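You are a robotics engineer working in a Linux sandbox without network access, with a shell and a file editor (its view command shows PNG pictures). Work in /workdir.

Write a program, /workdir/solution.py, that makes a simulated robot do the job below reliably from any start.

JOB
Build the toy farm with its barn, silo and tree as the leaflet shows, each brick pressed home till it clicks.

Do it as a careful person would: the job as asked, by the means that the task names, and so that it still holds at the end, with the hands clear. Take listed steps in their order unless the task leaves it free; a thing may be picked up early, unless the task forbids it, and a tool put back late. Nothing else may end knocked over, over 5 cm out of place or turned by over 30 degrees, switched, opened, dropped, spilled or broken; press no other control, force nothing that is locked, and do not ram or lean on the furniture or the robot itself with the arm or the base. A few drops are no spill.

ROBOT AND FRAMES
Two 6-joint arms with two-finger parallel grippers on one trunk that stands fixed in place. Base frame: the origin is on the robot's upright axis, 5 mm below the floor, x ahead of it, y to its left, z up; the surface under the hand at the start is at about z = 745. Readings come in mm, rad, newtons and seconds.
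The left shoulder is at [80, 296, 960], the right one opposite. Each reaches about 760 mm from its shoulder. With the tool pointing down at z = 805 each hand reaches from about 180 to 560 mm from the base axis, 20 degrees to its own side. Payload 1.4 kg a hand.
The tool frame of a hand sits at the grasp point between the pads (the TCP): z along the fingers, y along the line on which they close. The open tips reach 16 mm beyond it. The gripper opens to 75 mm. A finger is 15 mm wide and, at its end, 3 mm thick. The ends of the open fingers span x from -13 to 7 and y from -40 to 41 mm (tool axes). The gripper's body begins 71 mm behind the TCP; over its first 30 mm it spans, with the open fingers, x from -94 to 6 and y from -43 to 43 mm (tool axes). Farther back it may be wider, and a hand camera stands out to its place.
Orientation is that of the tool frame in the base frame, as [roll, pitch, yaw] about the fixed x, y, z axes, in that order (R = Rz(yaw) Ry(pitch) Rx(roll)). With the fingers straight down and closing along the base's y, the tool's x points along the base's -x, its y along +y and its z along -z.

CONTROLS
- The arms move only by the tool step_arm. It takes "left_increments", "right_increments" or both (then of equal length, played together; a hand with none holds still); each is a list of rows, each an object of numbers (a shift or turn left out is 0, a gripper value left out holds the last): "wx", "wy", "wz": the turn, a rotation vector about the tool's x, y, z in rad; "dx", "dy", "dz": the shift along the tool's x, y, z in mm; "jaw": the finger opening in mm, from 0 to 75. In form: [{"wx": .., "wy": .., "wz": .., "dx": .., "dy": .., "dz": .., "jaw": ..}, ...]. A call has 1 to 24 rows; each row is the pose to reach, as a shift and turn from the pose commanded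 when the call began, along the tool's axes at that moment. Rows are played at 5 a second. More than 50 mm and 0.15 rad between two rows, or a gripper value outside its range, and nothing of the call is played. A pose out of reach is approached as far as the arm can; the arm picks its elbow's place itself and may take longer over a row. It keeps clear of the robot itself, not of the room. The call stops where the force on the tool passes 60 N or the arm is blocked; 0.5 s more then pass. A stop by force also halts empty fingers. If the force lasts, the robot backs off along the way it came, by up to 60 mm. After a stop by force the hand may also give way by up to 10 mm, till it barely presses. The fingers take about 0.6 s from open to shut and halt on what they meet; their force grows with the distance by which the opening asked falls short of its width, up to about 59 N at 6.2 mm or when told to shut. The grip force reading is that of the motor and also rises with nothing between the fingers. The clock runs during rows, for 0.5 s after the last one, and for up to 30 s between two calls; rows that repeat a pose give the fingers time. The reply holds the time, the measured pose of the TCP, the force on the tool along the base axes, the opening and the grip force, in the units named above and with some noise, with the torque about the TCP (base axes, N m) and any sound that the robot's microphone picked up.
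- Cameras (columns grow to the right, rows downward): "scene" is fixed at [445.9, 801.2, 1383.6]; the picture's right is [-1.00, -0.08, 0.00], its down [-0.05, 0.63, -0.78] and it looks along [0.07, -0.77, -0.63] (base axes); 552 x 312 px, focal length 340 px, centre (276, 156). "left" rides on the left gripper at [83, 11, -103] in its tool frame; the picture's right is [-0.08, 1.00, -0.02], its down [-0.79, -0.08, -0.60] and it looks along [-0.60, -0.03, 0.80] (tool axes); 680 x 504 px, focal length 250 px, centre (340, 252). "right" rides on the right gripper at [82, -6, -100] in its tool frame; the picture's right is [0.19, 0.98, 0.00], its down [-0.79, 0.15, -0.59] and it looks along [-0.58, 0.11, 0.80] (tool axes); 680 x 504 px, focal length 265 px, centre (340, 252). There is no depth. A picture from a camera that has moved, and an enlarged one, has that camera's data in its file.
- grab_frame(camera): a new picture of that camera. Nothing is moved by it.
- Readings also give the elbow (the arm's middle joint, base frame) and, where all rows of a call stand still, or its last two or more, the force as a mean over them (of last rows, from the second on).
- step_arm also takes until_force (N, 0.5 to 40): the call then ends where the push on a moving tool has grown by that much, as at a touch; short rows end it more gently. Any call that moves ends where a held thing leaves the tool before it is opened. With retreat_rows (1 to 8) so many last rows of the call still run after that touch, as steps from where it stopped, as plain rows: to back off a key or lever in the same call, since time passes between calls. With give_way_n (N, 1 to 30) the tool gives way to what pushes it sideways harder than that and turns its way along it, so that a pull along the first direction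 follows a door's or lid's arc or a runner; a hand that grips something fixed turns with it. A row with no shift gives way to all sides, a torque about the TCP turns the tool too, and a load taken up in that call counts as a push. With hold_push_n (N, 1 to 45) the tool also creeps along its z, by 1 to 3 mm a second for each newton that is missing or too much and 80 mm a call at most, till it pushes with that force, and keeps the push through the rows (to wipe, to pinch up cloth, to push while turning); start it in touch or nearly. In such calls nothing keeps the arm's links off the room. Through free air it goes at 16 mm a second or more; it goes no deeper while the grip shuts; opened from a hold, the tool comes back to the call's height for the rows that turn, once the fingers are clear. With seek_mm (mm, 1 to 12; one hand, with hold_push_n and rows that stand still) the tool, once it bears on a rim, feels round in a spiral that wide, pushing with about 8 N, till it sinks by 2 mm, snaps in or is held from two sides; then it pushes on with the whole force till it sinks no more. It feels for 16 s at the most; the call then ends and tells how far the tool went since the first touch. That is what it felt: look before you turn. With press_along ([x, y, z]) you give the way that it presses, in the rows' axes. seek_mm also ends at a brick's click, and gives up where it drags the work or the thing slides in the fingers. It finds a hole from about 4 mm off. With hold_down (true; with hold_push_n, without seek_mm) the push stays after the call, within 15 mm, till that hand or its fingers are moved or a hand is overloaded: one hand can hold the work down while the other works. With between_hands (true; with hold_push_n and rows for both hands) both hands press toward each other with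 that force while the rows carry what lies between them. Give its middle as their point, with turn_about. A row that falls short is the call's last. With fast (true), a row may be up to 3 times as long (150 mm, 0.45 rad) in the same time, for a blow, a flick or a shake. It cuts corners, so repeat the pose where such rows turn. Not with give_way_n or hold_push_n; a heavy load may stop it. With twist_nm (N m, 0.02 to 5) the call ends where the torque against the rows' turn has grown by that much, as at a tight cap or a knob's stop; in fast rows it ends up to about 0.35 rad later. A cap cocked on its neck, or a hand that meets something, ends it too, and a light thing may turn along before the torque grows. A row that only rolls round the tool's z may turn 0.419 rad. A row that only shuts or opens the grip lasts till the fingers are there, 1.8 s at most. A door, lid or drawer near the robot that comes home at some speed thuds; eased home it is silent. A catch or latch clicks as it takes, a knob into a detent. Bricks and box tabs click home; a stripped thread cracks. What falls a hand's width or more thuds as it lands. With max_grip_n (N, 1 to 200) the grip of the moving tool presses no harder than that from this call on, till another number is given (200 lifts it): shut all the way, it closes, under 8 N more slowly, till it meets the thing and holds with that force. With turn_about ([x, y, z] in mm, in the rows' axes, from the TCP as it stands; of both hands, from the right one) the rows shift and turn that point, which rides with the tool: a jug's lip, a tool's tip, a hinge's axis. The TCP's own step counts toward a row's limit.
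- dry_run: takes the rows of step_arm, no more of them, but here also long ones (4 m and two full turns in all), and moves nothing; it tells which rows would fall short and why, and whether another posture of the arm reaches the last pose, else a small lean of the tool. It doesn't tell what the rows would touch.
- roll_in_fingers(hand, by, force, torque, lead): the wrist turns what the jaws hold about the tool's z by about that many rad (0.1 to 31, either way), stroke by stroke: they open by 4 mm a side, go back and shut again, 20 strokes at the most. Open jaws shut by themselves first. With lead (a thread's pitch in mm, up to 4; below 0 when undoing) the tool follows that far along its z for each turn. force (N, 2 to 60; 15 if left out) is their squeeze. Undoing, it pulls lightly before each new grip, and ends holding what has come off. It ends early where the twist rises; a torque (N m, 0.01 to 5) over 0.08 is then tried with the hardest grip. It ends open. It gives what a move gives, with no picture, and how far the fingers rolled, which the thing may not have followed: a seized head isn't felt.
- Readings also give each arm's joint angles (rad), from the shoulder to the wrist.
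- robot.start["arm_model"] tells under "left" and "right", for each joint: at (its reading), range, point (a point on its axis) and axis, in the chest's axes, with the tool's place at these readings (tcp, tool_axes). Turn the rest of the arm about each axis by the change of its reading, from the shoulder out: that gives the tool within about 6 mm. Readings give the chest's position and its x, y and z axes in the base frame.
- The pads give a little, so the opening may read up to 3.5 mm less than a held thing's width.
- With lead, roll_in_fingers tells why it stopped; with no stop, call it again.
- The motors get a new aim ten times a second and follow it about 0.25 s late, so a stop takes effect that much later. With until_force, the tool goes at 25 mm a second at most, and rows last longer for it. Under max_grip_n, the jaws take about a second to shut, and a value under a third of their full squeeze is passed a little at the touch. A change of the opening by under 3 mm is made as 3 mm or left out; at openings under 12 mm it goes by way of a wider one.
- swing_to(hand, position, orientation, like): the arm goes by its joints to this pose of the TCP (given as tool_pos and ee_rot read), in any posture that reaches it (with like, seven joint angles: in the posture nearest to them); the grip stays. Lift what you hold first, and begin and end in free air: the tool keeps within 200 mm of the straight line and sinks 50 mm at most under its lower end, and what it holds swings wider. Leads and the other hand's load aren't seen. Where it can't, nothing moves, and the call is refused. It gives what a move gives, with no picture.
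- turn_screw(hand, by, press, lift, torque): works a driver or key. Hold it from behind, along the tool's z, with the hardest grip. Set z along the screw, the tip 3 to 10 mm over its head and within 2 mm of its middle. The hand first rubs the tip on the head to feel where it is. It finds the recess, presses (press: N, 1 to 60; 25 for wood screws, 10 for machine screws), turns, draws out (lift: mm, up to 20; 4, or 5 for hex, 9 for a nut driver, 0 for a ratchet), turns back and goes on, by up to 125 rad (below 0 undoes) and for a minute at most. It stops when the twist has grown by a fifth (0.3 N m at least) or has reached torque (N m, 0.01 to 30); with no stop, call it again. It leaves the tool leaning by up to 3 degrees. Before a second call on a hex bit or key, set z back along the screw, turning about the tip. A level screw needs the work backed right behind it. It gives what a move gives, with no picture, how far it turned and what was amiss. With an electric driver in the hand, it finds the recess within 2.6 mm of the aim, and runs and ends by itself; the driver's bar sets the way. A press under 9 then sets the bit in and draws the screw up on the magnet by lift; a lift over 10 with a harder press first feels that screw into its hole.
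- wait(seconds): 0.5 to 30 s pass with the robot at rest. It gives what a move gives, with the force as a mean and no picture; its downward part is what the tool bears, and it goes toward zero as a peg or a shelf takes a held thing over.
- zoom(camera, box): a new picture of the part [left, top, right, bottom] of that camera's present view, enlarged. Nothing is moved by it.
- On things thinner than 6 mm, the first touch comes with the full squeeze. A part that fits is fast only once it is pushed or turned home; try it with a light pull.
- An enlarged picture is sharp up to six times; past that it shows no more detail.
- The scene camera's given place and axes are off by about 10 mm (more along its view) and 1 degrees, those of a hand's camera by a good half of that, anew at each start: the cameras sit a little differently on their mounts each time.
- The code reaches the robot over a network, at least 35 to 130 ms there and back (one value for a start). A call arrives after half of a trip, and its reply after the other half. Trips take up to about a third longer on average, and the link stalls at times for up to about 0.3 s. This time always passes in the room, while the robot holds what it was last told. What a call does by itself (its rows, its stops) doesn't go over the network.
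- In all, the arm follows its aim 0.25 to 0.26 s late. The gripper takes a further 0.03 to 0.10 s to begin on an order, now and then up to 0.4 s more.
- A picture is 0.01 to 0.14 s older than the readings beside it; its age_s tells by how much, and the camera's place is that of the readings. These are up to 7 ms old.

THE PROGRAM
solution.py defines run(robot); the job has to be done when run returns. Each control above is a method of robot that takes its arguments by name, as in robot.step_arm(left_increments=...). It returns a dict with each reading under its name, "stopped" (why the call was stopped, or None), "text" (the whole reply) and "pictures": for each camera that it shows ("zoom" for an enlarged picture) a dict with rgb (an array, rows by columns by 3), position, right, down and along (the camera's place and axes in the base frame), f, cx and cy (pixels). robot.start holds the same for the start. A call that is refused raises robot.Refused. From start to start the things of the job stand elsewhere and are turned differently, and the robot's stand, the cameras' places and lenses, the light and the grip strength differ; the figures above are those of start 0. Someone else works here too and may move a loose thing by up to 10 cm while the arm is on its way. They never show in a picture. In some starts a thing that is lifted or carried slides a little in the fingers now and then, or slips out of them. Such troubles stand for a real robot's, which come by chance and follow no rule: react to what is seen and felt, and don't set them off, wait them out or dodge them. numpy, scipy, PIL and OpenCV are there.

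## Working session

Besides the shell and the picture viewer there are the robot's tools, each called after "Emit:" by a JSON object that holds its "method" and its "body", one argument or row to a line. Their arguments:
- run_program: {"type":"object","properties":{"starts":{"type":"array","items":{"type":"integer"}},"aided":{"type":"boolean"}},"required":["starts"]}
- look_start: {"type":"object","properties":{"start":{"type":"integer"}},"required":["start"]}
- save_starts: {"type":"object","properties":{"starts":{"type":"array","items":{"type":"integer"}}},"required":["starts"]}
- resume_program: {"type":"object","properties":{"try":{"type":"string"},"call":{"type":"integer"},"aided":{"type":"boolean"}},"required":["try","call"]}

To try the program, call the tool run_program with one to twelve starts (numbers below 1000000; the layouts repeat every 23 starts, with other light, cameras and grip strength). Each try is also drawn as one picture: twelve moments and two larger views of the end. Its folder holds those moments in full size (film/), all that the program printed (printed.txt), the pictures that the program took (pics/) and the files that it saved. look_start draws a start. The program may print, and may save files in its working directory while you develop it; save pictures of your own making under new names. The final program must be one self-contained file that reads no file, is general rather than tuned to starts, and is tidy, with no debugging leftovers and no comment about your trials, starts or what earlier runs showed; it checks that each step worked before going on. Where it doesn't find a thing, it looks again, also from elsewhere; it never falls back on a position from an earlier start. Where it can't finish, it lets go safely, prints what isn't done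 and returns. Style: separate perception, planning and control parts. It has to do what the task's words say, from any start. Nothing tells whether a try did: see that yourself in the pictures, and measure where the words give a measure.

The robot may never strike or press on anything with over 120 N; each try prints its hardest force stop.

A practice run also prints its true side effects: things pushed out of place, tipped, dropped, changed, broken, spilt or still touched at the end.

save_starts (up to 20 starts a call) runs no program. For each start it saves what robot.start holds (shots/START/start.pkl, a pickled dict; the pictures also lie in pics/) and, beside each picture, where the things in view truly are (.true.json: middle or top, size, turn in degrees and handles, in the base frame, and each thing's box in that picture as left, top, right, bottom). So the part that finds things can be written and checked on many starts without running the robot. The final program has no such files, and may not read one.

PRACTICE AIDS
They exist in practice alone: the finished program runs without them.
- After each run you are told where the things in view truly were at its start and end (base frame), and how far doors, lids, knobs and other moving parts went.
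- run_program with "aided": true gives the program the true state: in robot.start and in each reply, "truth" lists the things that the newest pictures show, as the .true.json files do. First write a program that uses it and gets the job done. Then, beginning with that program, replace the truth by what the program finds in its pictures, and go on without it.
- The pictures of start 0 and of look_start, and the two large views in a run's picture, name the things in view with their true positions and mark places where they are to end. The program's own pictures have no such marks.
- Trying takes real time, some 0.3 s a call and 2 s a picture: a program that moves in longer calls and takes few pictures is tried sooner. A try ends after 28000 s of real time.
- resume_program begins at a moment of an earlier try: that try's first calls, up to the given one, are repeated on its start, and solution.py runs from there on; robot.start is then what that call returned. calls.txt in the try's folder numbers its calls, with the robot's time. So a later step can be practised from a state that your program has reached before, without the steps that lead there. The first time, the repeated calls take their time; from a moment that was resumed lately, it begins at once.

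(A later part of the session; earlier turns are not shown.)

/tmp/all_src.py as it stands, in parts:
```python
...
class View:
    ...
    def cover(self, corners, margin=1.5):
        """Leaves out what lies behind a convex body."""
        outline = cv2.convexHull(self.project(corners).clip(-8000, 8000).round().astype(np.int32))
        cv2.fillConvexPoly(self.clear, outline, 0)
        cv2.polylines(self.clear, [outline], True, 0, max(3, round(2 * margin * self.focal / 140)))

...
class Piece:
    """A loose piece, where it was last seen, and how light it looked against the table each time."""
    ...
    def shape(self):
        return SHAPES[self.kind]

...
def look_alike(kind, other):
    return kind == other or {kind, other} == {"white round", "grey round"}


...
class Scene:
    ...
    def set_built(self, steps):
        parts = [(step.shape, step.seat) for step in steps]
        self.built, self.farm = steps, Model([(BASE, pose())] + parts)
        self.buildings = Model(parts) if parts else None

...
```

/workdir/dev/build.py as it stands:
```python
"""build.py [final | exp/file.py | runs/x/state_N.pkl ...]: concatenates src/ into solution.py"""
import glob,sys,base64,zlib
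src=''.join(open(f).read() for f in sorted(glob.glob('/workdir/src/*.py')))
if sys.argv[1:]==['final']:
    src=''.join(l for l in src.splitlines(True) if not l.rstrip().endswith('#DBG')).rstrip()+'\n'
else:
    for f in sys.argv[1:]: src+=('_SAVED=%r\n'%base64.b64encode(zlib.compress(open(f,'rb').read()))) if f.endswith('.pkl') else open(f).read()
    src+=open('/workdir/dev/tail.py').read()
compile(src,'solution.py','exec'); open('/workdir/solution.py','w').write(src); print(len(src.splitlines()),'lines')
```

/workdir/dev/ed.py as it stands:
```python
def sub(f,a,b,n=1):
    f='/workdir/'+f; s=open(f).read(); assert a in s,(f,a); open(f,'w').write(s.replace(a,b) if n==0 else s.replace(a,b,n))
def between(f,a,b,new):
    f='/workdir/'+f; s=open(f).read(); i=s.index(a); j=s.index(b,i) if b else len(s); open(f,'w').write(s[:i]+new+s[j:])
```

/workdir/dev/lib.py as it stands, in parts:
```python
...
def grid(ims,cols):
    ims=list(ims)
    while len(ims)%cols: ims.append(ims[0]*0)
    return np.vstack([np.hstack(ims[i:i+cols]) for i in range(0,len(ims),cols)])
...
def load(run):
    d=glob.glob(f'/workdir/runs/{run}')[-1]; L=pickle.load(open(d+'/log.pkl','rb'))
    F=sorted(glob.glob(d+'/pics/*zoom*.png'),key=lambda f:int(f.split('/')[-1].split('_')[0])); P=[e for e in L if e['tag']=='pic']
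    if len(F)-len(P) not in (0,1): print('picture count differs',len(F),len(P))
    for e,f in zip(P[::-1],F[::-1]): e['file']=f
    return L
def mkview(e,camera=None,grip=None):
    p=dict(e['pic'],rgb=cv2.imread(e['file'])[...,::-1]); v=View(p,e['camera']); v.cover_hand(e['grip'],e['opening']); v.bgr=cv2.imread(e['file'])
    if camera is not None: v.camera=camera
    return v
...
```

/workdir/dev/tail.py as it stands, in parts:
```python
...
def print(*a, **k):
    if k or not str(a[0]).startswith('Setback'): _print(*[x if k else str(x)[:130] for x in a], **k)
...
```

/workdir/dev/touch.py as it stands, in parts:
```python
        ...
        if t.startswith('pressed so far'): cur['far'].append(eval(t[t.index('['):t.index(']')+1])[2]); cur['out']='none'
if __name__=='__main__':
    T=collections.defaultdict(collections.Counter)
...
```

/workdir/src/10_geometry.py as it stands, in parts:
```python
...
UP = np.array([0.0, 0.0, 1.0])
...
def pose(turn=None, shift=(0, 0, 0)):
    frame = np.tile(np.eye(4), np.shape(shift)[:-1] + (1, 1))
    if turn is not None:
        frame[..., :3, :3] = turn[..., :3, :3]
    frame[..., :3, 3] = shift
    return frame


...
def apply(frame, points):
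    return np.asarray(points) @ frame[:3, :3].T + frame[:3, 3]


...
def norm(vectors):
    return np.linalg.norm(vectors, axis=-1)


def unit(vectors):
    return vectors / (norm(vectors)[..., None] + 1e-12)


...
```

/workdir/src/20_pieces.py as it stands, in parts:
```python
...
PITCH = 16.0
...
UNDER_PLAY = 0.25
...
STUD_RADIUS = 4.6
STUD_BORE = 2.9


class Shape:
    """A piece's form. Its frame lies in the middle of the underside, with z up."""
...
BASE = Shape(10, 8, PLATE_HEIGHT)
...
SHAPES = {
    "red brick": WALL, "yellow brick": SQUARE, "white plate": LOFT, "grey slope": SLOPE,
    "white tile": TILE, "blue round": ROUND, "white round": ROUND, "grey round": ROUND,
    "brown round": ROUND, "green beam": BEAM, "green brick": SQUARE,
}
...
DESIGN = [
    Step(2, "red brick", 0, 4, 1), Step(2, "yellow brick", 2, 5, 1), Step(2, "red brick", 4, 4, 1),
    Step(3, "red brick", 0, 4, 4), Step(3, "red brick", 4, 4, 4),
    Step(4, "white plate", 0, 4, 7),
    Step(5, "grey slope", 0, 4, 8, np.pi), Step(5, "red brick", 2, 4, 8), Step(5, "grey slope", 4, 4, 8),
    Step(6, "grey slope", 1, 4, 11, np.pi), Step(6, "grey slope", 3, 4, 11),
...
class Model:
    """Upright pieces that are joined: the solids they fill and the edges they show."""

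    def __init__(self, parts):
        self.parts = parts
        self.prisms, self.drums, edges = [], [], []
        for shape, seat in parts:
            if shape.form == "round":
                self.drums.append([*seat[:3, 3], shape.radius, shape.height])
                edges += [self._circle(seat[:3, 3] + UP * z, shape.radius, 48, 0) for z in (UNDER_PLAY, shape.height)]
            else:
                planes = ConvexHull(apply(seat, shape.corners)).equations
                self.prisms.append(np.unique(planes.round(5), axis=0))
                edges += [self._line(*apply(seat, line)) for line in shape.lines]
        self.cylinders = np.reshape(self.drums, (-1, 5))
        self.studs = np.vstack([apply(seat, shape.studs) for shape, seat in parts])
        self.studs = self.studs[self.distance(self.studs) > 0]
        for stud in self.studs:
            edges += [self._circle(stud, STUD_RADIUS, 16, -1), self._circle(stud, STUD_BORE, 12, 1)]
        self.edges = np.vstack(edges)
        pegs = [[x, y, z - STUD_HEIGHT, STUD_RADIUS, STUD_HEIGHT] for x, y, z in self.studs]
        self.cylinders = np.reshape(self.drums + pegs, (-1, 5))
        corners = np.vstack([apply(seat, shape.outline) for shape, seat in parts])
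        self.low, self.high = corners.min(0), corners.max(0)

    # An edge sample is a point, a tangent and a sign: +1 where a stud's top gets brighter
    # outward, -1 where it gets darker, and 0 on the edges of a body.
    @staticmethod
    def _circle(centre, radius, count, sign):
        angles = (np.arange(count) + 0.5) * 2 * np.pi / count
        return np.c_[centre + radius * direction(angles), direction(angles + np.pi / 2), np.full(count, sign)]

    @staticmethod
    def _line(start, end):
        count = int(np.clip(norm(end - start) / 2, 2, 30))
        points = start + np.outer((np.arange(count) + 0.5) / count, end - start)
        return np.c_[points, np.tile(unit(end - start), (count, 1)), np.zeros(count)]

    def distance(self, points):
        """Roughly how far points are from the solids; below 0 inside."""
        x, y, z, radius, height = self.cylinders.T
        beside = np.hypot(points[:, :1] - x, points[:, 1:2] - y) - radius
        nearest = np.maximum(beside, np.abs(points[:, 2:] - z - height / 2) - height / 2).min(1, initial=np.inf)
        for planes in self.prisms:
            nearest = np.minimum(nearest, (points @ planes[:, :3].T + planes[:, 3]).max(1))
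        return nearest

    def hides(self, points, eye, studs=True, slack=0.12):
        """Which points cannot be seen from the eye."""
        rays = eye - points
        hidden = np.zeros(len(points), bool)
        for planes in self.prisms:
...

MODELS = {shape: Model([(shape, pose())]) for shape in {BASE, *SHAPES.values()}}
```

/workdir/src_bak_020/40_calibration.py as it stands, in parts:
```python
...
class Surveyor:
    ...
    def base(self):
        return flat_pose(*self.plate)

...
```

Emit:
{"method": "run_program", "body": {
  "starts": [112,113,114,115,116,117,118,119],
  "aided": true
}}

```text
start 112: the program ran to its end; ended at 566 s after 376 calls; force stops 0; side effects: toy farm on the floor; picture: runs/028_start112/film.png
truly, at the start (base frame, mm): beige base plate middle [454.0, 151.0, 749.0], turned 9.0 degrees; red two-by-three brick middle [405.0, 602.0, 755.0], turned -136.0 degrees; red two-by-three brick middle [627.0, 172.0, 755.0], turned -27.0 degrees; yellow two-by-two brick middle [446.0, -338.0, 755.0], turned -76.0 degrees; red two-by-three brick middle [605.0, 347.0, 755.0], turned -177.0 degrees; red two-by-three brick middle [429.0, 457.0, 755.0], turned 2.0 degrees; white three-by-six building plate middle [760.0, 457.0, 749.0], turned -39.0 degrees; red two-by-three brick middle [378.0, -96.0, 755.0], turned -34.0 degrees; grey two-by-three sloped brick middle [455.0, 32.0, 755.0], turned -55.0 degrees; grey two-by-three sloped brick middle [571.0, 498.0, 755.0], turned 67.0 degrees; grey two-by-three sloped brick middle [373.0, -164.0, 755.0], turned 9.0 degrees; grey two-by-three sloped brick middle [557.0, -178.0, 755.0], turned -18.0 degrees; white two-by-three building tile middle [712.0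, 278.0, 747.0], turned 6.0 degrees; blue round brick middle [451.0, -32.0, 755.0], turned 159.0 degrees; white round brick middle [743.0, 367.0, 755.0], turned 41.0 degrees; blue round brick middle [630.0, -45.0, 755.0], turned -78.0 degrees
truly, at the end (base frame, mm): beige base plate middle [454.0, 151.0, 749.0], turned 9.0 degrees; red two-by-three brick middle [531.0, 280.0, 755.0], turned 167.0 degrees; red two-by-three brick middle [475.0, 229.0, 762.0], turned -86.0 degrees; yellow two-by-two brick middle [456.0, -212.0, 759.0], turned -113.0 degrees; red two-by-three brick middle [526.0, 447.0, 15.0], turned -3.0 degrees; red two-by-three brick middle [521.0, 137.0, 762.0], turned -81.0 degrees; white three-by-six building plate middle [760.0, 457.0, 749.0], turned -39.0 degrees; red two-by-three brick middle [593.0, -28.0, 759.0], turned -70.0 degrees; grey two-by-three sloped brick middle [491.0, 343.0, 750.0], turned -95.0 degrees; grey two-by-three sloped brick middle [571.0, 498.0, 755.0], turned 67.0 degrees; grey two-by-three sloped brick middle [559.0, -110.0, 755.0], turned -66.0 degrees; grey two-by-three sloped brick middle [393.0, 235.0, 758.0], turned 49.0 degrees; white two-by-three building tile middle [712.0, 278.0, 747.0], turned 6.0 degrees; blue round brick middle [458.0, -39.0, 755.0], turned 3.0 degrees; white round brick middle [743.0, 367.0, 755.0], turned 41.0 degrees; blue round brick middle [631.0, -45.0, 755.0], turned -78.0 degrees

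start 113: the program ran to its end; ended at 664 s after 472 calls; force stops 0; side effects: none; picture: runs/028_start113/film.png
truly, at the start (base frame, mm): beige base plate middle [409.0, -100.0, 745.0], turned 124.0 degrees; red two-by-three brick middle [331.0, -432.0, 751.0], turned 139.0 degrees; red two-by-three brick middle [532.0, -529.0, 751.0], turned -75.0 degrees; yellow two-by-two brick middle [448.0, 388.0, 751.0], turned -18.0 degrees; red two-by-three brick middle [319.0, 122.0, 751.0], turned -23.0 degrees; red two-by-three brick middle [379.0, 235.0, 751.0], turned -18.0 degrees; white three-by-six building plate middle [551.0, 396.0, 745.0], turned -161.0 degrees; red two-by-three brick middle [583.0, 327.0, 751.0], turned -161.0 degrees; grey two-by-three sloped brick middle [501.0, 184.0, 751.0], turned -60.0 degrees; grey two-by-three sloped brick middle [472.0, -389.0, 751.0], turned -163.0 degrees; grey two-by-three sloped brick middle [594.0, -83.0, 751.0], turned -160.0 degrees; grey two-by-three sloped brick middle [400.0, -454.0, 751.0], turned -19.0 degrees; white two-by-three building tile middle [330.0, 305.0, 743.0], turned -128.0 degrees; blue round brick middle [497.0, -292.0, 751.0], turned -102.0 degrees; white round brick middle [409.0, -271.0, 751.0], turned -123.0 degrees; blue round brick middle [307.0, -214.0, 751.0], turned 104.0 degrees
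truly, at the end (base frame, mm):

start 114: the program ran to its end; ended at 818 s after 565 calls; force stops 0; side effects: none; picture: runs/028_start114/film.png
truly, at the start (base frame, mm): beige base plate middle [545.0, 112.0, 752.0], turned -11.0 degrees; red two-by-three brick middle [477.0, 551.0, 758.0], turned -76.0 degrees; red two-by-three brick middle [373.0, 351.0, 758.0], turned 20.0 degrees; yellow two-by-two brick middle [336.0, -257.0, 758.0], turned -7.0 degrees; red two-by-three brick middle [587.0, -230.0, 758.0], turned 27.0 degrees; red two-by-three brick middle [352.0, 185.0, 758.0], turned 132.0 degrees; white three-by-six building plate middle [476.0, 251.0, 752.0], turned 165.0 degrees; red two-by-three brick middle [574.0, 227.0, 758.0], turned 154.0 degrees; grey two-by-three sloped brick middle [488.0, -328.0, 758.0], turned 153.0 degrees; grey two-by-three sloped brick middle [541.0, 480.0, 758.0], turned 72.0 degrees; grey two-by-three sloped brick middle [562.0, -131.0, 758.0], turned 103.0 degrees; grey two-by-three sloped brick middle [476.0, -147.0, 758.0], turned -12.0 degrees; white two-by-three building tile middle [429.0, 440.0, 750.0], turned -119.0 degrees; blue round brick middle [334.0, 132.0, 758.0], turned 47.0 degrees; white round brick middle [660.0, 407.0, 758.0], turned -95.0 degrees; blue round brick middle [538.0, 362.0, 758.0], turned 61.0 degrees
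truly, at the end (base frame, mm):

start 115: the program ran to its end; ended at 714 s after 549 calls; force stops 0; side effects: none; picture: runs/028_start115/film.png
truly, at the start (base frame, mm): beige base plate middle [435.0, -43.0, 750.0], turned -92.0 degrees; red two-by-three brick middle [489.0, -287.0, 757.0], turned -50.0 degrees; red two-by-three brick middle [353.0, -398.0, 757.0], turned -148.0 degrees; yellow two-by-two brick middle [393.0, -178.0, 757.0], turned 121.0 degrees; red two-by-three brick middle [484.0, -177.0, 757.0], turned 43.0 degrees; red two-by-three brick middle [614.0, -202.0, 757.0], turned 136.0 degrees; white three-by-six building plate middle [528.0, 210.0, 750.0], turned 0.0 degrees; red two-by-three brick middle [621.0, -114.0, 757.0], turned -136.0 degrees; grey two-by-three sloped brick middle [501.0, 304.0, 757.0], turned 111.0 degrees; grey two-by-three sloped brick middle [326.0, -87.0, 757.0], turned 111.0 degrees; grey two-by-three sloped brick middle [402.0, -236.0, 757.0], turned 100.0 degrees; grey two-by-three sloped brick middle [454.0, 408.0, 757.0], turned 43.0 degrees; white two-by-three building tile middle [699.0, 388.0, 748.0], turned 171.0 degrees; blue round brick middle [470.0, 139.0, 757.0], turned 130.0 degrees; white round brick middle [625.0, -352.0, 757.0], turned -2.0 degrees; blue round brick middle [532.0, -470.0, 757.0], turned -38.0 degrees
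truly, at the end (base frame, mm): beige base plate middle [433.0, -43.0, 750.0], turned -92.0 degrees; red two-by-three brick middle [460.0, 20.0, 782.0], turned 178.0 degrees; red two-by-three brick middle [460.0, 20.0, 763.0], turned -2.0 degrees; red two-by-three brick middle [457.0, -44.0, 782.0], turned 178.0 degrees; white three-by-six building plate middle [459.0, -12.0, 795.0], turned -92.0 degrees; red two-by-three brick middle [417.0, -391.0, 757.0], turned 161.0 degrees; grey two-by-three sloped brick middle [351.0, -15.0, 763.0], turned 59.0 degrees; grey two-by-three sloped brick middle [498.0, 106.0, 757.0], turned 172.0 degrees; grey two-by-three sloped brick middle [442.0, 65.0, 757.0], turned 76.0 degrees; grey two-by-three sloped brick middle [586.0, 1.0, 757.0], turned 134.0 degrees; white two-by-three building tile middle [699.0, 388.0, 748.0], turned 171.0 degrees; blue round brick middle [347.0, 400.0, 761.0], turned 132.0 degrees; white round brick middle [716.0, -100.0, 757.0], turned 80.0 degrees; blue round brick middle [409.0, 176.0, 761.0], turned 5.0 degrees; white round brick middle [711.0, 309.0, 757.0], turned -97.0 degrees; grey round brick middle [655.0, 254.0, 757.0], turned 43.0 degrees

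start 116: the program ran to its end; ended at 713 s after 509 calls; force stops 0; side effects: none; picture: runs/028_start116/film.png
truly, at the start (base frame, mm): beige base plate middle [494.0, -114.0, 749.0], turned -65.0 degrees; red two-by-three brick middle [466.0, -401.0, 755.0], turned -61.0 degrees; red two-by-three brick middle [498.0, 335.0, 755.0], turned -112.0 degrees; yellow two-by-two brick middle [320.0, -175.0, 755.0], turned -127.0 degrees; red two-by-three brick middle [671.0, 124.0, 755.0], turned -145.0 degrees; red two-by-three brick middle [606.0, 86.0, 755.0], turned -138.0 degrees; white three-by-six building plate middle [677.0, 347.0, 749.0], turned 138.0 degrees; red two-by-three brick middle [371.0, -398.0, 755.0], turned 178.0 degrees; grey two-by-three sloped brick middle [526.0, -487.0, 755.0], turned -117.0 degrees; grey two-by-three sloped brick middle [535.0, 136.0, 755.0], turned -8.0 degrees; grey two-by-three sloped brick middle [500.0, -250.0, 755.0], turned 3.0 degrees; grey two-by-three sloped brick middle [768.0, 222.0, 755.0], turned 34.0 degrees; white two-by-three building tile middle [392.0, 66.0, 747.0], turned -35.0 degrees; blue round brick middle [284.0, -529.0, 755.0], turned -139.0 degrees; white round brick middle [333.0, -244.0, 755.0], turned 143.0 degrees; blue round brick middle [551.0, -300.0, 755.0], turned -171.0 degrees
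truly, at the end (base frame, mm):

start 117: the program ran to its end; ended at 746 s after 467 calls; force stops 0; side effects: none; picture: runs/028_start117/film.png
truly, at the start (base frame, mm): beige base plate middle [400.0, -65.0, 736.0], turned -93.0 degrees; red two-by-three brick middle [366.0, 349.0, 742.0], turned -18.0 degrees; red two-by-three brick middle [532.0, -119.0, 742.0], turned 120.0 degrees; yellow two-by-two brick middle [304.0, -387.0, 742.0], turned 93.0 degrees; red two-by-three brick middle [464.0, 166.0, 742.0], turned -11.0 degrees; red two-by-three brick middle [306.0, -312.0, 742.0], turned -19.0 degrees; white three-by-six building plate middle [280.0, -79.0, 736.0], turned -97.0 degrees; red two-by-three brick middle [500.0, -320.0, 742.0], turned -66.0 degrees; grey two-by-three sloped brick middle [451.0, 62.0, 742.0], turned -126.0 degrees; grey two-by-three sloped brick middle [402.0, -201.0, 742.0], turned -109.0 degrees; grey two-by-three sloped brick middle [708.0, 336.0, 742.0], turned 45.0 degrees; grey two-by-three sloped brick middle [506.0, 333.0, 742.0], turned 57.0 degrees; white two-by-three building tile middle [677.0, 400.0, 733.0], turned 119.0 degrees; blue round brick middle [575.0, 14.0, 742.0], turned 26.0 degrees; white round brick middle [386.0, 147.0, 742.0], turned -12.0 degrees; blue round brick middle [305.0, -181.0, 742.0], turned -33.0 degrees
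truly, at the end (base frame, mm):

start 118: the program ran to its end; ended at 769 s after 501 calls; force stops 0; side effects: toy farm on the floor; picture: runs/028_start118/film.png
truly, at the start (base frame, mm): beige base plate middle [585.0, -14.0, 747.0], turned -3.0 degrees; red two-by-three brick middle [355.0, -239.0, 753.0], turned -96.0 degrees; red two-by-three brick middle [545.0, -305.0, 753.0], turned -59.0 degrees; yellow two-by-two brick middle [531.0, 123.0, 753.0], turned -137.0 degrees; red two-by-three brick middle [588.0, -193.0, 753.0], turned -45.0 degrees; red two-by-three brick middle [555.0, 470.0, 753.0], turned 172.0 degrees; white three-by-six building plate middle [305.0, 420.0, 747.0], turned 97.0 degrees; red two-by-three brick middle [342.0, 193.0, 753.0], turned -27.0 degrees; grey two-by-three sloped brick middle [426.0, 168.0, 753.0], turned -44.0 degrees; grey two-by-three sloped brick middle [426.0, -120.0, 753.0], turned -5.0 degrees; grey two-by-three sloped brick middle [350.0, 114.0, 753.0], turned 11.0 degrees; grey two-by-three sloped brick middle [391.0, 420.0, 753.0], turned -97.0 degrees; white two-by-three building tile middle [411.0, 281.0, 745.0], turned -3.0 degrees; blue round brick middle [359.0, 40.0, 753.0], turned -86.0 degrees; white round brick middle [686.0, 311.0, 753.0], turned -135.0 degrees; blue round brick middle [435.0, 107.0, 753.0], turned -69.0 degrees
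truly, at the end (base frame, mm): beige base plate middle [396.0, 11.0, 747.0], turned -3.0 degrees; red two-by-three brick middle [380.0, -179.0, 758.0], turned 41.0 degrees; red two-by-three brick middle [397.0, 35.0, 760.0], turned -93.0 degrees; yellow two-by-two brick middle [366.0, 45.0, 760.0], turned -93.0 degrees; red two-by-three brick middle [551.0, -134.0, 753.0], turned -1.0 degrees; red two-by-three brick middle [408.0, -26.0, 764.0], turned -163.0 degrees; white three-by-six building plate middle [531.0, 347.0, 747.0], turned -56.0 degrees; red two-by-three brick middle [333.0, 38.0, 760.0], turned -93.0 degrees; grey two-by-three sloped brick middle [520.0, -76.0, 758.0], turned 163.0 degrees; grey two-by-three sloped brick middle [374.0, 233.0, 753.0], turned 21.0 degrees; grey two-by-three sloped brick middle [462.0, 178.0, 748.0], turned 123.0 degrees; grey two-by-three sloped brick middle [672.0, 179.0, 748.0], turned -12.0 degrees; white two-by-three building tile middle [351.0, -35.0, 755.0], turned -6.0 degrees; blue round brick middle [454.0, 27.0, 763.0], turned -47.0 degrees; white round brick middle [526.0, 266.0, 753.0], turned -152.0 degrees; blue round brick middle [437.0, 108.0, 753.0], turned -70.0 degrees

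start 119: the program ran to its end; ended at 736 s after 531 calls; force stops 0; side effects: none; picture: runs/028_start119/film.png
truly, at the start (base frame, mm): beige base plate middle [462.0, 62.0, 742.0], turned -109.0 degrees; red two-by-three brick middle [295.0, 104.0, 749.0], turned -31.0 degrees; red two-by-three brick middle [546.0, -286.0, 749.0], turned 50.0 degrees; yellow two-by-two brick middle [307.0, -139.0, 749.0], turned 84.0 degrees; red two-by-three brick middle [402.0, -397.0, 749.0], turned 46.0 degrees; red two-by-three brick middle [612.0, -141.0, 749.0], turned -105.0 degrees; white three-by-six building plate middle [473.0, 211.0, 742.0], turned -60.0 degrees; red two-by-three brick middle [316.0, 306.0, 749.0], turned -152.0 degrees; grey two-by-three sloped brick middle [467.0, 505.0, 749.0], turned -126.0 degrees; grey two-by-three sloped brick middle [360.0, -120.0, 749.0], turned 166.0 degrees; grey two-by-three sloped brick middle [562.0, 183.0, 749.0], turned -73.0 degrees; grey two-by-three sloped brick middle [363.0, 394.0, 749.0], turned -69.0 degrees; white two-by-three building tile middle [462.0, 332.0, 740.0], turned 53.0 degrees; blue round brick middle [323.0, 190.0, 749.0], turned -139.0 degrees; white round brick middle [301.0, 17.0, 749.0], turned 59.0 degrees; blue round brick middle [525.0, -161.0, 749.0], turned -8.0 degrees
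truly, at the end (base frame, mm): beige base plate middle [459.0, 61.0, 742.0], turned -108.0 degrees; red two-by-three brick middle [482.0, 54.0, 774.0], turned 162.0 degrees; red two-by-three brick middle [502.0, 115.0, 774.0], turned 162.0 degrees; red two-by-three brick middle [480.0, -301.0, 749.0], turned -149.0 degrees; white three-by-six building plate middle [433.0, 119.0, 753.0], turned -74.0 degrees; red two-by-three brick middle [482.0, 54.0, 755.0], turned 162.0 degrees; grey two-by-three sloped brick middle [474.0, 368.0, 749.0], turned 124.0 degrees; grey two-by-three sloped brick middle [534.0, -123.0, 749.0], turned -140.0 degrees; grey two-by-three sloped brick middle [499.0, 79.0, 798.0], turned -22.0 degrees; grey two-by-three sloped brick middle [528.0, 426.0, 752.0], turned 78.0 degrees; white two-by-three building tile middle [528.0, 390.0, 740.0], turned 61.0 degrees; blue round brick middle [288.0, 77.0, 753.0], turned -146.0 degrees; white round brick middle [301.0, 17.0, 749.0], turned 59.0 degrees; blue round brick middle [540.0, -63.0, 753.0], turned -82.0 degrees; white round brick middle [481.0, -30.0, 754.0], turned 12.0 degrees; grey round brick middle [574.0, -85.0, 749.0], turned -98.0 degrees
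```

```bash
cd /workdir && python dev/build.py >/dev/null; cd dev && python - <<'E'
from lib import *
for d in sorted(glob.glob('../runs/028_*')):
    L=pickle.load(open(d+'/log.pkl','rb'))
    D=[e for e in L if e['tag']=='drop']
    print(d[-3:],D[0]['built'],' | '.join(f"{e['kind'][:2]}{e['kind'].split()[1][:2]} h{e['drop'][2,3]-e['table']:.0f}"+(f" t{e['thing']['tilt']:.0f} z{e['thing']['foot_top_z'][0]-e['table']:.0f} d{norm(np.array(e['thing']['centre'][:2])-e['drop'][:2,3]):.0f}" if e['thing'] else '') for e in D))
E
grep -h "SETBACK" ../runs/028_*/trace.txt | cut -c1-150
```

```text
112 1 brro h96 | rebr h46 t90 z3 d29 | grsl h76 t140 z-10 d86 | blro h88 t180 z3 d34 | yebr h61 t90 z2 d25 | grbe h94 | whro h79 | rebr h64 t17 z2 d24 | grsl h56 t8 z2 d18 | whro h81 | rebr h74 t180 z-738 d328 | grsl h53 t0 z2 d23 | rebr h49 t0 z2 d9
113 3 brro h102 | grsl h73 t140 z-11 d75 | grbr h60 | whro h44 | whpl h97 t0 z2 d69 | grbe h71 | blro h56 t1 z58 d2 | whti h91 | grsl h68 | rebr h91 | whro h86 | grsl h88 | rebr h67
114 3 brro h98 | grsl h62 t18 z2 d10 | rebr h65 t0 z2 d18 | whpl h57 t0 z12 d2 | whro h67 | blro h78 t8 z7 d25 | grbe h86 | whti h104 t165 z1 d107 | rebr h97 t41 z83 d10 | blro h88 | whro h38 | grsl h59 | grbr h71 | rebr h82 | whro h74
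115 6 brro h66 | grsl h100 t0 z1 d23 | blro h58 t90 z-5 d148 | grbr h66 | rebr h43 t0 z1 d5 | whro h96 t180 z1 d217 | grsl h42 t0 z1 d4 | blro h60 t90 z-1 d27 | grsl h84 t13 z1 d30 | grsl h85 t0 z1 d128
116 6 brro h80 | whro h54 | grbe h66 | blro h54 t0 z7 d3 | grsl h93 t90 z1 d71 | grbr h93 | whti h102 t172 z5 d111 | whro h45 | blro h75 | grsl h68 | whro h85
117 1 brro h74 | rebr h53 t0 z12 d2 | grsl h53 t0 z12 d3 | yebr h49 t30 z42 d9 | blro h69 | whro h100 | grbr h95 | whti h69 | whpl h77 | grbe h97 | rebr h71 | whro h55 | grsl h84 | blro h48 | whro h55 | grsl h85 | rebr h77
118 3 brro h76 | whro h74 | whpl h55 t0 z2 d2 | rebr h54 t0 z12 d6 | grsl h97 t90 z2 d47 | grbr h91 | grbe h88 | whti h108 t0 z12 d1 | blro h94 t15 z8 d7 | rebr h50 t90 z2 d8 | grsl h45 t140 z-11 d42 | whro h60 t0 z2 d68 | grsl h72 t0 z2 d18 | rebr h70 t0 z2 d37 | grsl h60 t140 z-11 d10
119 5 brro h91 | grbr h51 | whpl h103 t0 z11 d13 | grsl h83 t0 z50 d4 | rebr h84 t0 z1 d15 | whro h81 | whti h104 t0 z1 d62 | grbe h54 | blro h73 t90 z-5 d115 | grsl h86 t13 z1 d56 | blro h75 t90 z-5 d51 | grsl h52 t0 z1 d57 | grsl h56 t0 z1 d89
[258 335s] SETBACK the red brick is not where it was
[370 514s] SETBACK the fingers did not close squarely on the green brick
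```

```bash
cd /workdir/dev && cat > dlib.py <<'E'
from lib import *
def drops():
    out=[]
    for d in sorted(glob.glob('/workdir/runs/028_*')):
        L=load(d.split('/')[-1]); P={e['call']:e for e in L if e['tag']=='pic'}
        for i,e in enumerate(L):
            if e['tag']=='drop':
                e['run']=d[-3:]; e['pics']=[P[c] for c in e['calls']]; e['n']=len(out)
                e['colours']=[c for c in L[:i] if c['tag']=='colour' and c['kind'] and look_alike(c['kind'],e['kind'])]
                out.append(e)
    return out
E
python - <<'E'
from dlib import *
D=drops(); print(len(D))
ims=[]
for e in D[:56]:
    p=e['pics'][min(1,len(e['pics'])-1)]; im=cv2.imread(p['file']); h,w=im.shape[:2]
    im=cv2.resize(im[:, (w-h)//2:(w+h)//2],(190,190),interpolation=cv2.INTER_AREA)
    cv2.putText(im,f"{e['n']} {e['kind']}",(2,12),0,0.42,(0,0,0),2);cv2.putText(im,f"{e['n']} {e['kind']}",(2,12),0,0.42,(0,255,255),1); ims.append(im)
print(h,w)
cv2.imwrite('../view/a.png',grid(ims,8))
E
```

```text
107
504 680
```

View /workdir/view/a.png

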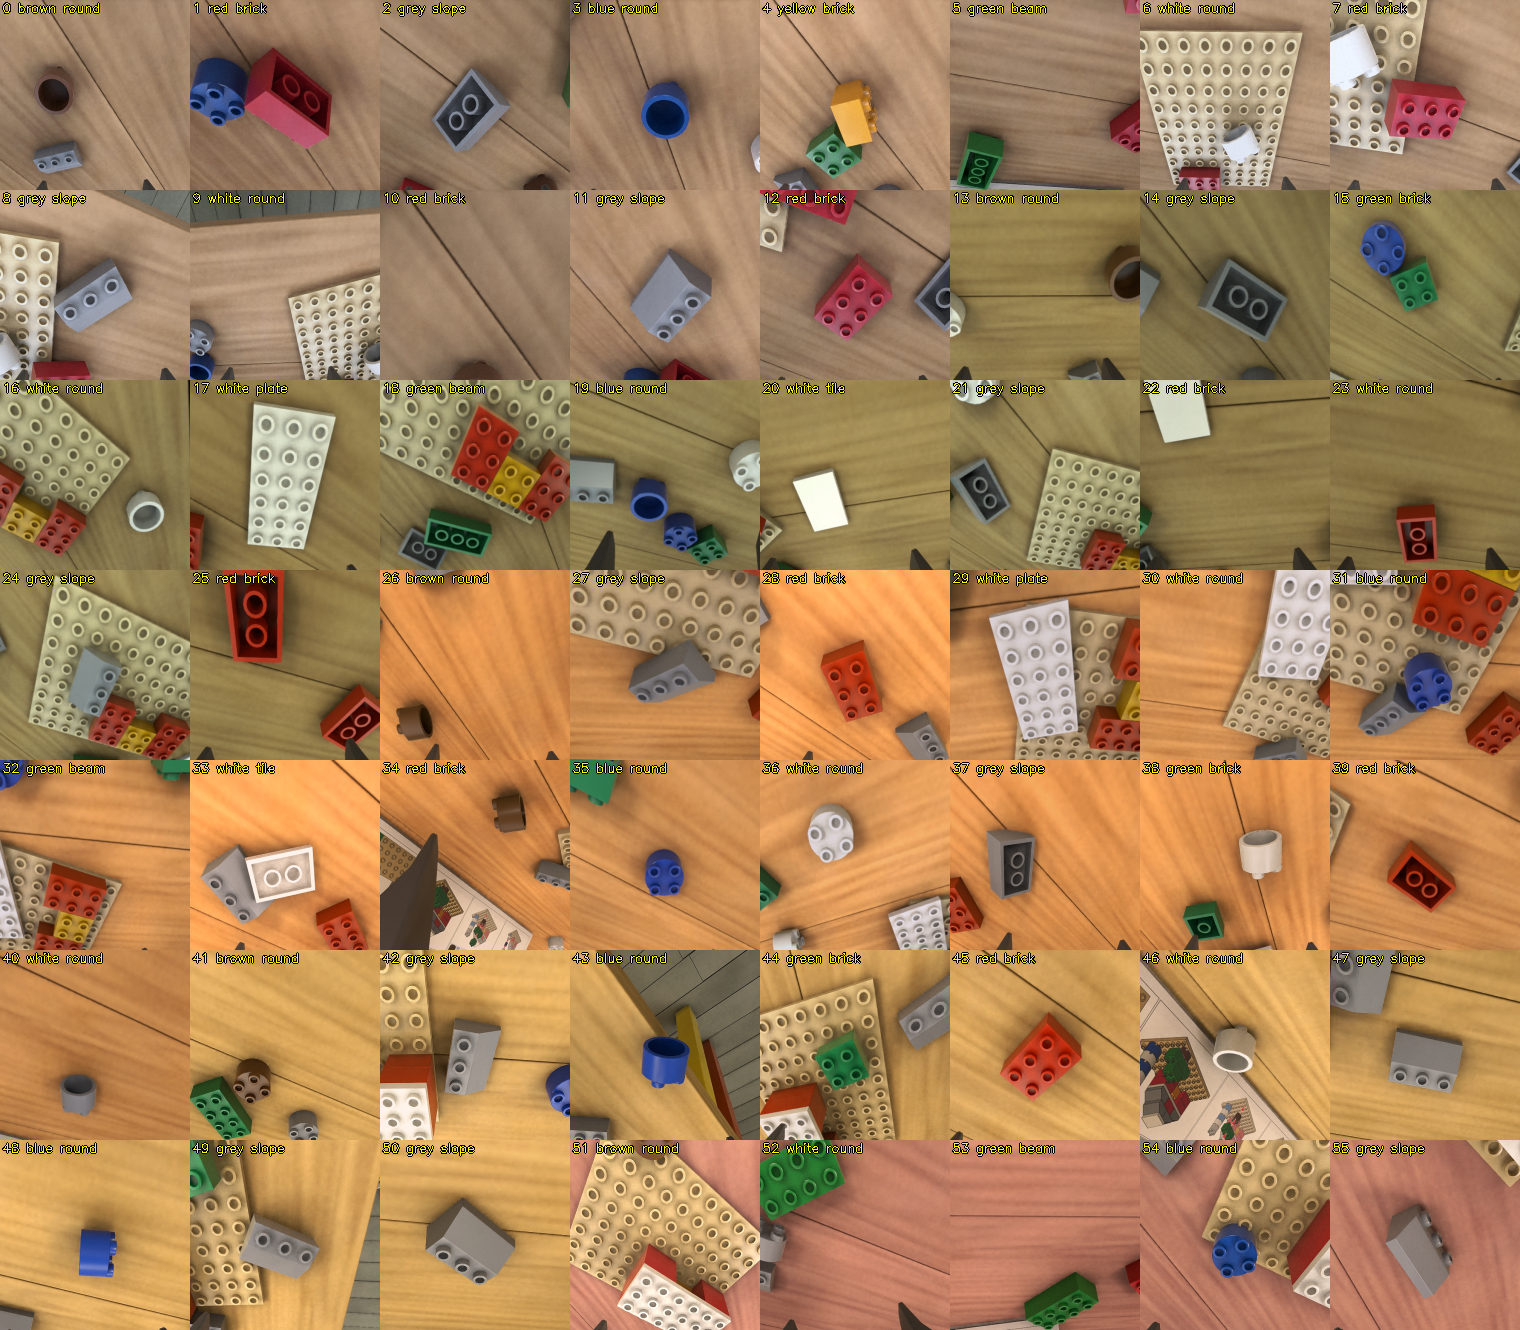

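```bash
cd /workdir && python - <<'E'
import sys; sys.path.insert(0,'dev')
from ed import *
sub('src/20_pieces.py',"""STUD_BORE = 2.9
""","""STUD_BORE = 2.9
WALL_THICKNESS = 2.9
TUBE_RADIUS = 6.4
""")
sub('src/20_pieces.py',"""        self.edges = np.vstack(edges)
        pegs""","""        self.edges = np.vstack(edges + (self._underside(parts[0][0]) if loose else []))
        pegs""")
sub('src/20_pieces.py',"def __init__(self, parts):","def __init__(self, parts, loose=False):")
sub('src/20_pieces.py',"""    @staticmethod
    def _line(start, end):
        count = int(np.clip(norm(end - start) / 2, 2, 30))
        points = start + np.outer((np.arange(count) + 0.5) / count, end - start)
        return np.c_[points, np.tile(unit(end - start), (count, 1)), np.zeros(count)]
""","""    @staticmethod
    def _line(start, end, sign=0):
        count = int(np.clip(norm(end - start) / 2, 2, 30))
        points = start + np.outer((np.arange(count) + 0.5) / count, end - start)
        return np.c_[points, np.tile(unit(end - start), (count, 1)), np.full(count, sign)]

    def _underside(self, shape):
        \"\"\"The edges of the hollow in a piece, and of the tubes in it.\"\"\"
        if shape.form == "round":
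            return [self._circle(UP * UNDER_PLAY, shape.radius - WALL_THICKNESS, 40, 1)]
        corners = np.c_[(shape.half - WALL_THICKNESS) * [[1, 1], [-1, 1], [-1, -1], [1, -1]], np.full(4, UNDER_PLAY)]
        edges = [self._line(start, end, 1) for start, end in zip(corners, np.roll(corners, -1, 0))]
        for column, row in itertools.product(range(1, shape.columns), range(1, shape.rows)):
            tube = np.array([(column - shape.columns / 2) * PITCH, (row - shape.rows / 2) * PITCH, UNDER_PLAY])
            edges += [self._circle(tube, TUBE_RADIUS, 16, -1), self._circle(tube, STUD_RADIUS, 12, 1)]
        return edges
""")
sub('src/20_pieces.py',"""            return [self._circle(UP * UNDER_PLAY, shape.radius - WALL_THICKNESS, 40, 1)]""","""            return [self._circle(UP * UNDER_PLAY, shape.radius - WALL_THICKNESS, 40, -1)]""")
sub('src/20_pieces.py',"self._line(start, end, 1) for start, end in zip(corners","self._line(start, end, -1) for start, end in zip(corners")
sub('src/20_pieces.py',"self._circle(tube, TUBE_RADIUS, 16, -1), self._circle(tube, STUD_RADIUS, 12, 1)]","self._circle(tube, TUBE_RADIUS, 16, 1), self._circle(tube, STUD_RADIUS, 12, -1)]")
sub('src/20_pieces.py','''"""The edges of the hollow in a piece, and of the tubes in it."""''','''"""The edges of the hollow in a piece and of the tubes in it. They are seen from below, which turns their signs."""''')
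sub('src/20_pieces.py',"MODELS = {shape: Model([(shape, pose())]) for shape in {BASE, *SHAPES.values()}}","MODELS = {shape: Model([(shape, pose())], loose=True) for shape in set(SHAPES.values())}")
E
grep -n "MODELS\[BASE\]" src/*.py
cd dev && cat > s1.py <<'E'
from dlib import *
D=drops()
def scene_of(e):
    class S(Scene):
        table=e['table']
        def __init__(s): pass
    s=S(); s.base=e['base']; s.set_built(DESIGN[:e['built']]); s.pieces=[Piece(k,p,[0]) for k,p in e['pieces']]; s.ground=e['ground']; s.lost_at=[]; s.mishaps=[]
    return s
TONES=np.array([[.12,.12,.12],[1,-1,0],[0,1,-1]],np.float32)
def tone(c): return np.log(c+15)@TONES.T
def likeness(e,view):
    s=scene_of(e)
    C=[c for c in e['colours']][-12:]
    rel=np.array([np.median([tone(c[k]-5)-tone(c['table']-5) for c in C],0) for k in ('top','sides')])
    rel=np.vstack([rel,rel.mean(0)])
    img=tone(view.image)
    clear=view.clear.copy(); view.cover(apply(s.base,BASE.outline),0); plate=(clear>0)&(view.clear==0)
    T=np.median(img[view.clear>0],0); view.clear=clear
    for sh,seat in s.farm.parts[1:]: view.cover(apply(s.base@seat,sh.outline),0)
    for p in s.pieces: view.cover(apply(p.place,p.shape.outline),1)
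    d=norm(img-T)
    if (plate&(view.clear>0)).sum()>100:
        P=np.median(img[plate&(view.clear>0)],0); d=np.where(plate,np.minimum(d,norm(img-P)),d)
    dp=np.min([norm(img-T-r) for r in rel],0)
    return d/(d+dp)*view.clear
if __name__=='__main__':
    a=int(sys.argv[1]); k=int(sys.argv[2]); ims=[]
    for e in D[a:a+28]:
        v=mkview(e['pics'][min(k,len(e['pics'])-1)]); m=likeness(e,v)
        mm=cv2.cvtColor((m*255).astype(np.uint8),cv2.COLOR_GRAY2BGR); mm[m>0.5,0]=0
        for im in (v.bgr,mm):
            im=cv2.resize(im,(200,148),interpolation=cv2.INTER_AREA); ims.append(im)
        cv2.putText(im,f"{e['n']} {e['kind']}",(2,12),0,0.42,(0,0,255),1)
    cv2.imwrite('../view/a.png',grid(ims,8))
E
python s1.py 56 0
```

```text
(no output)
```

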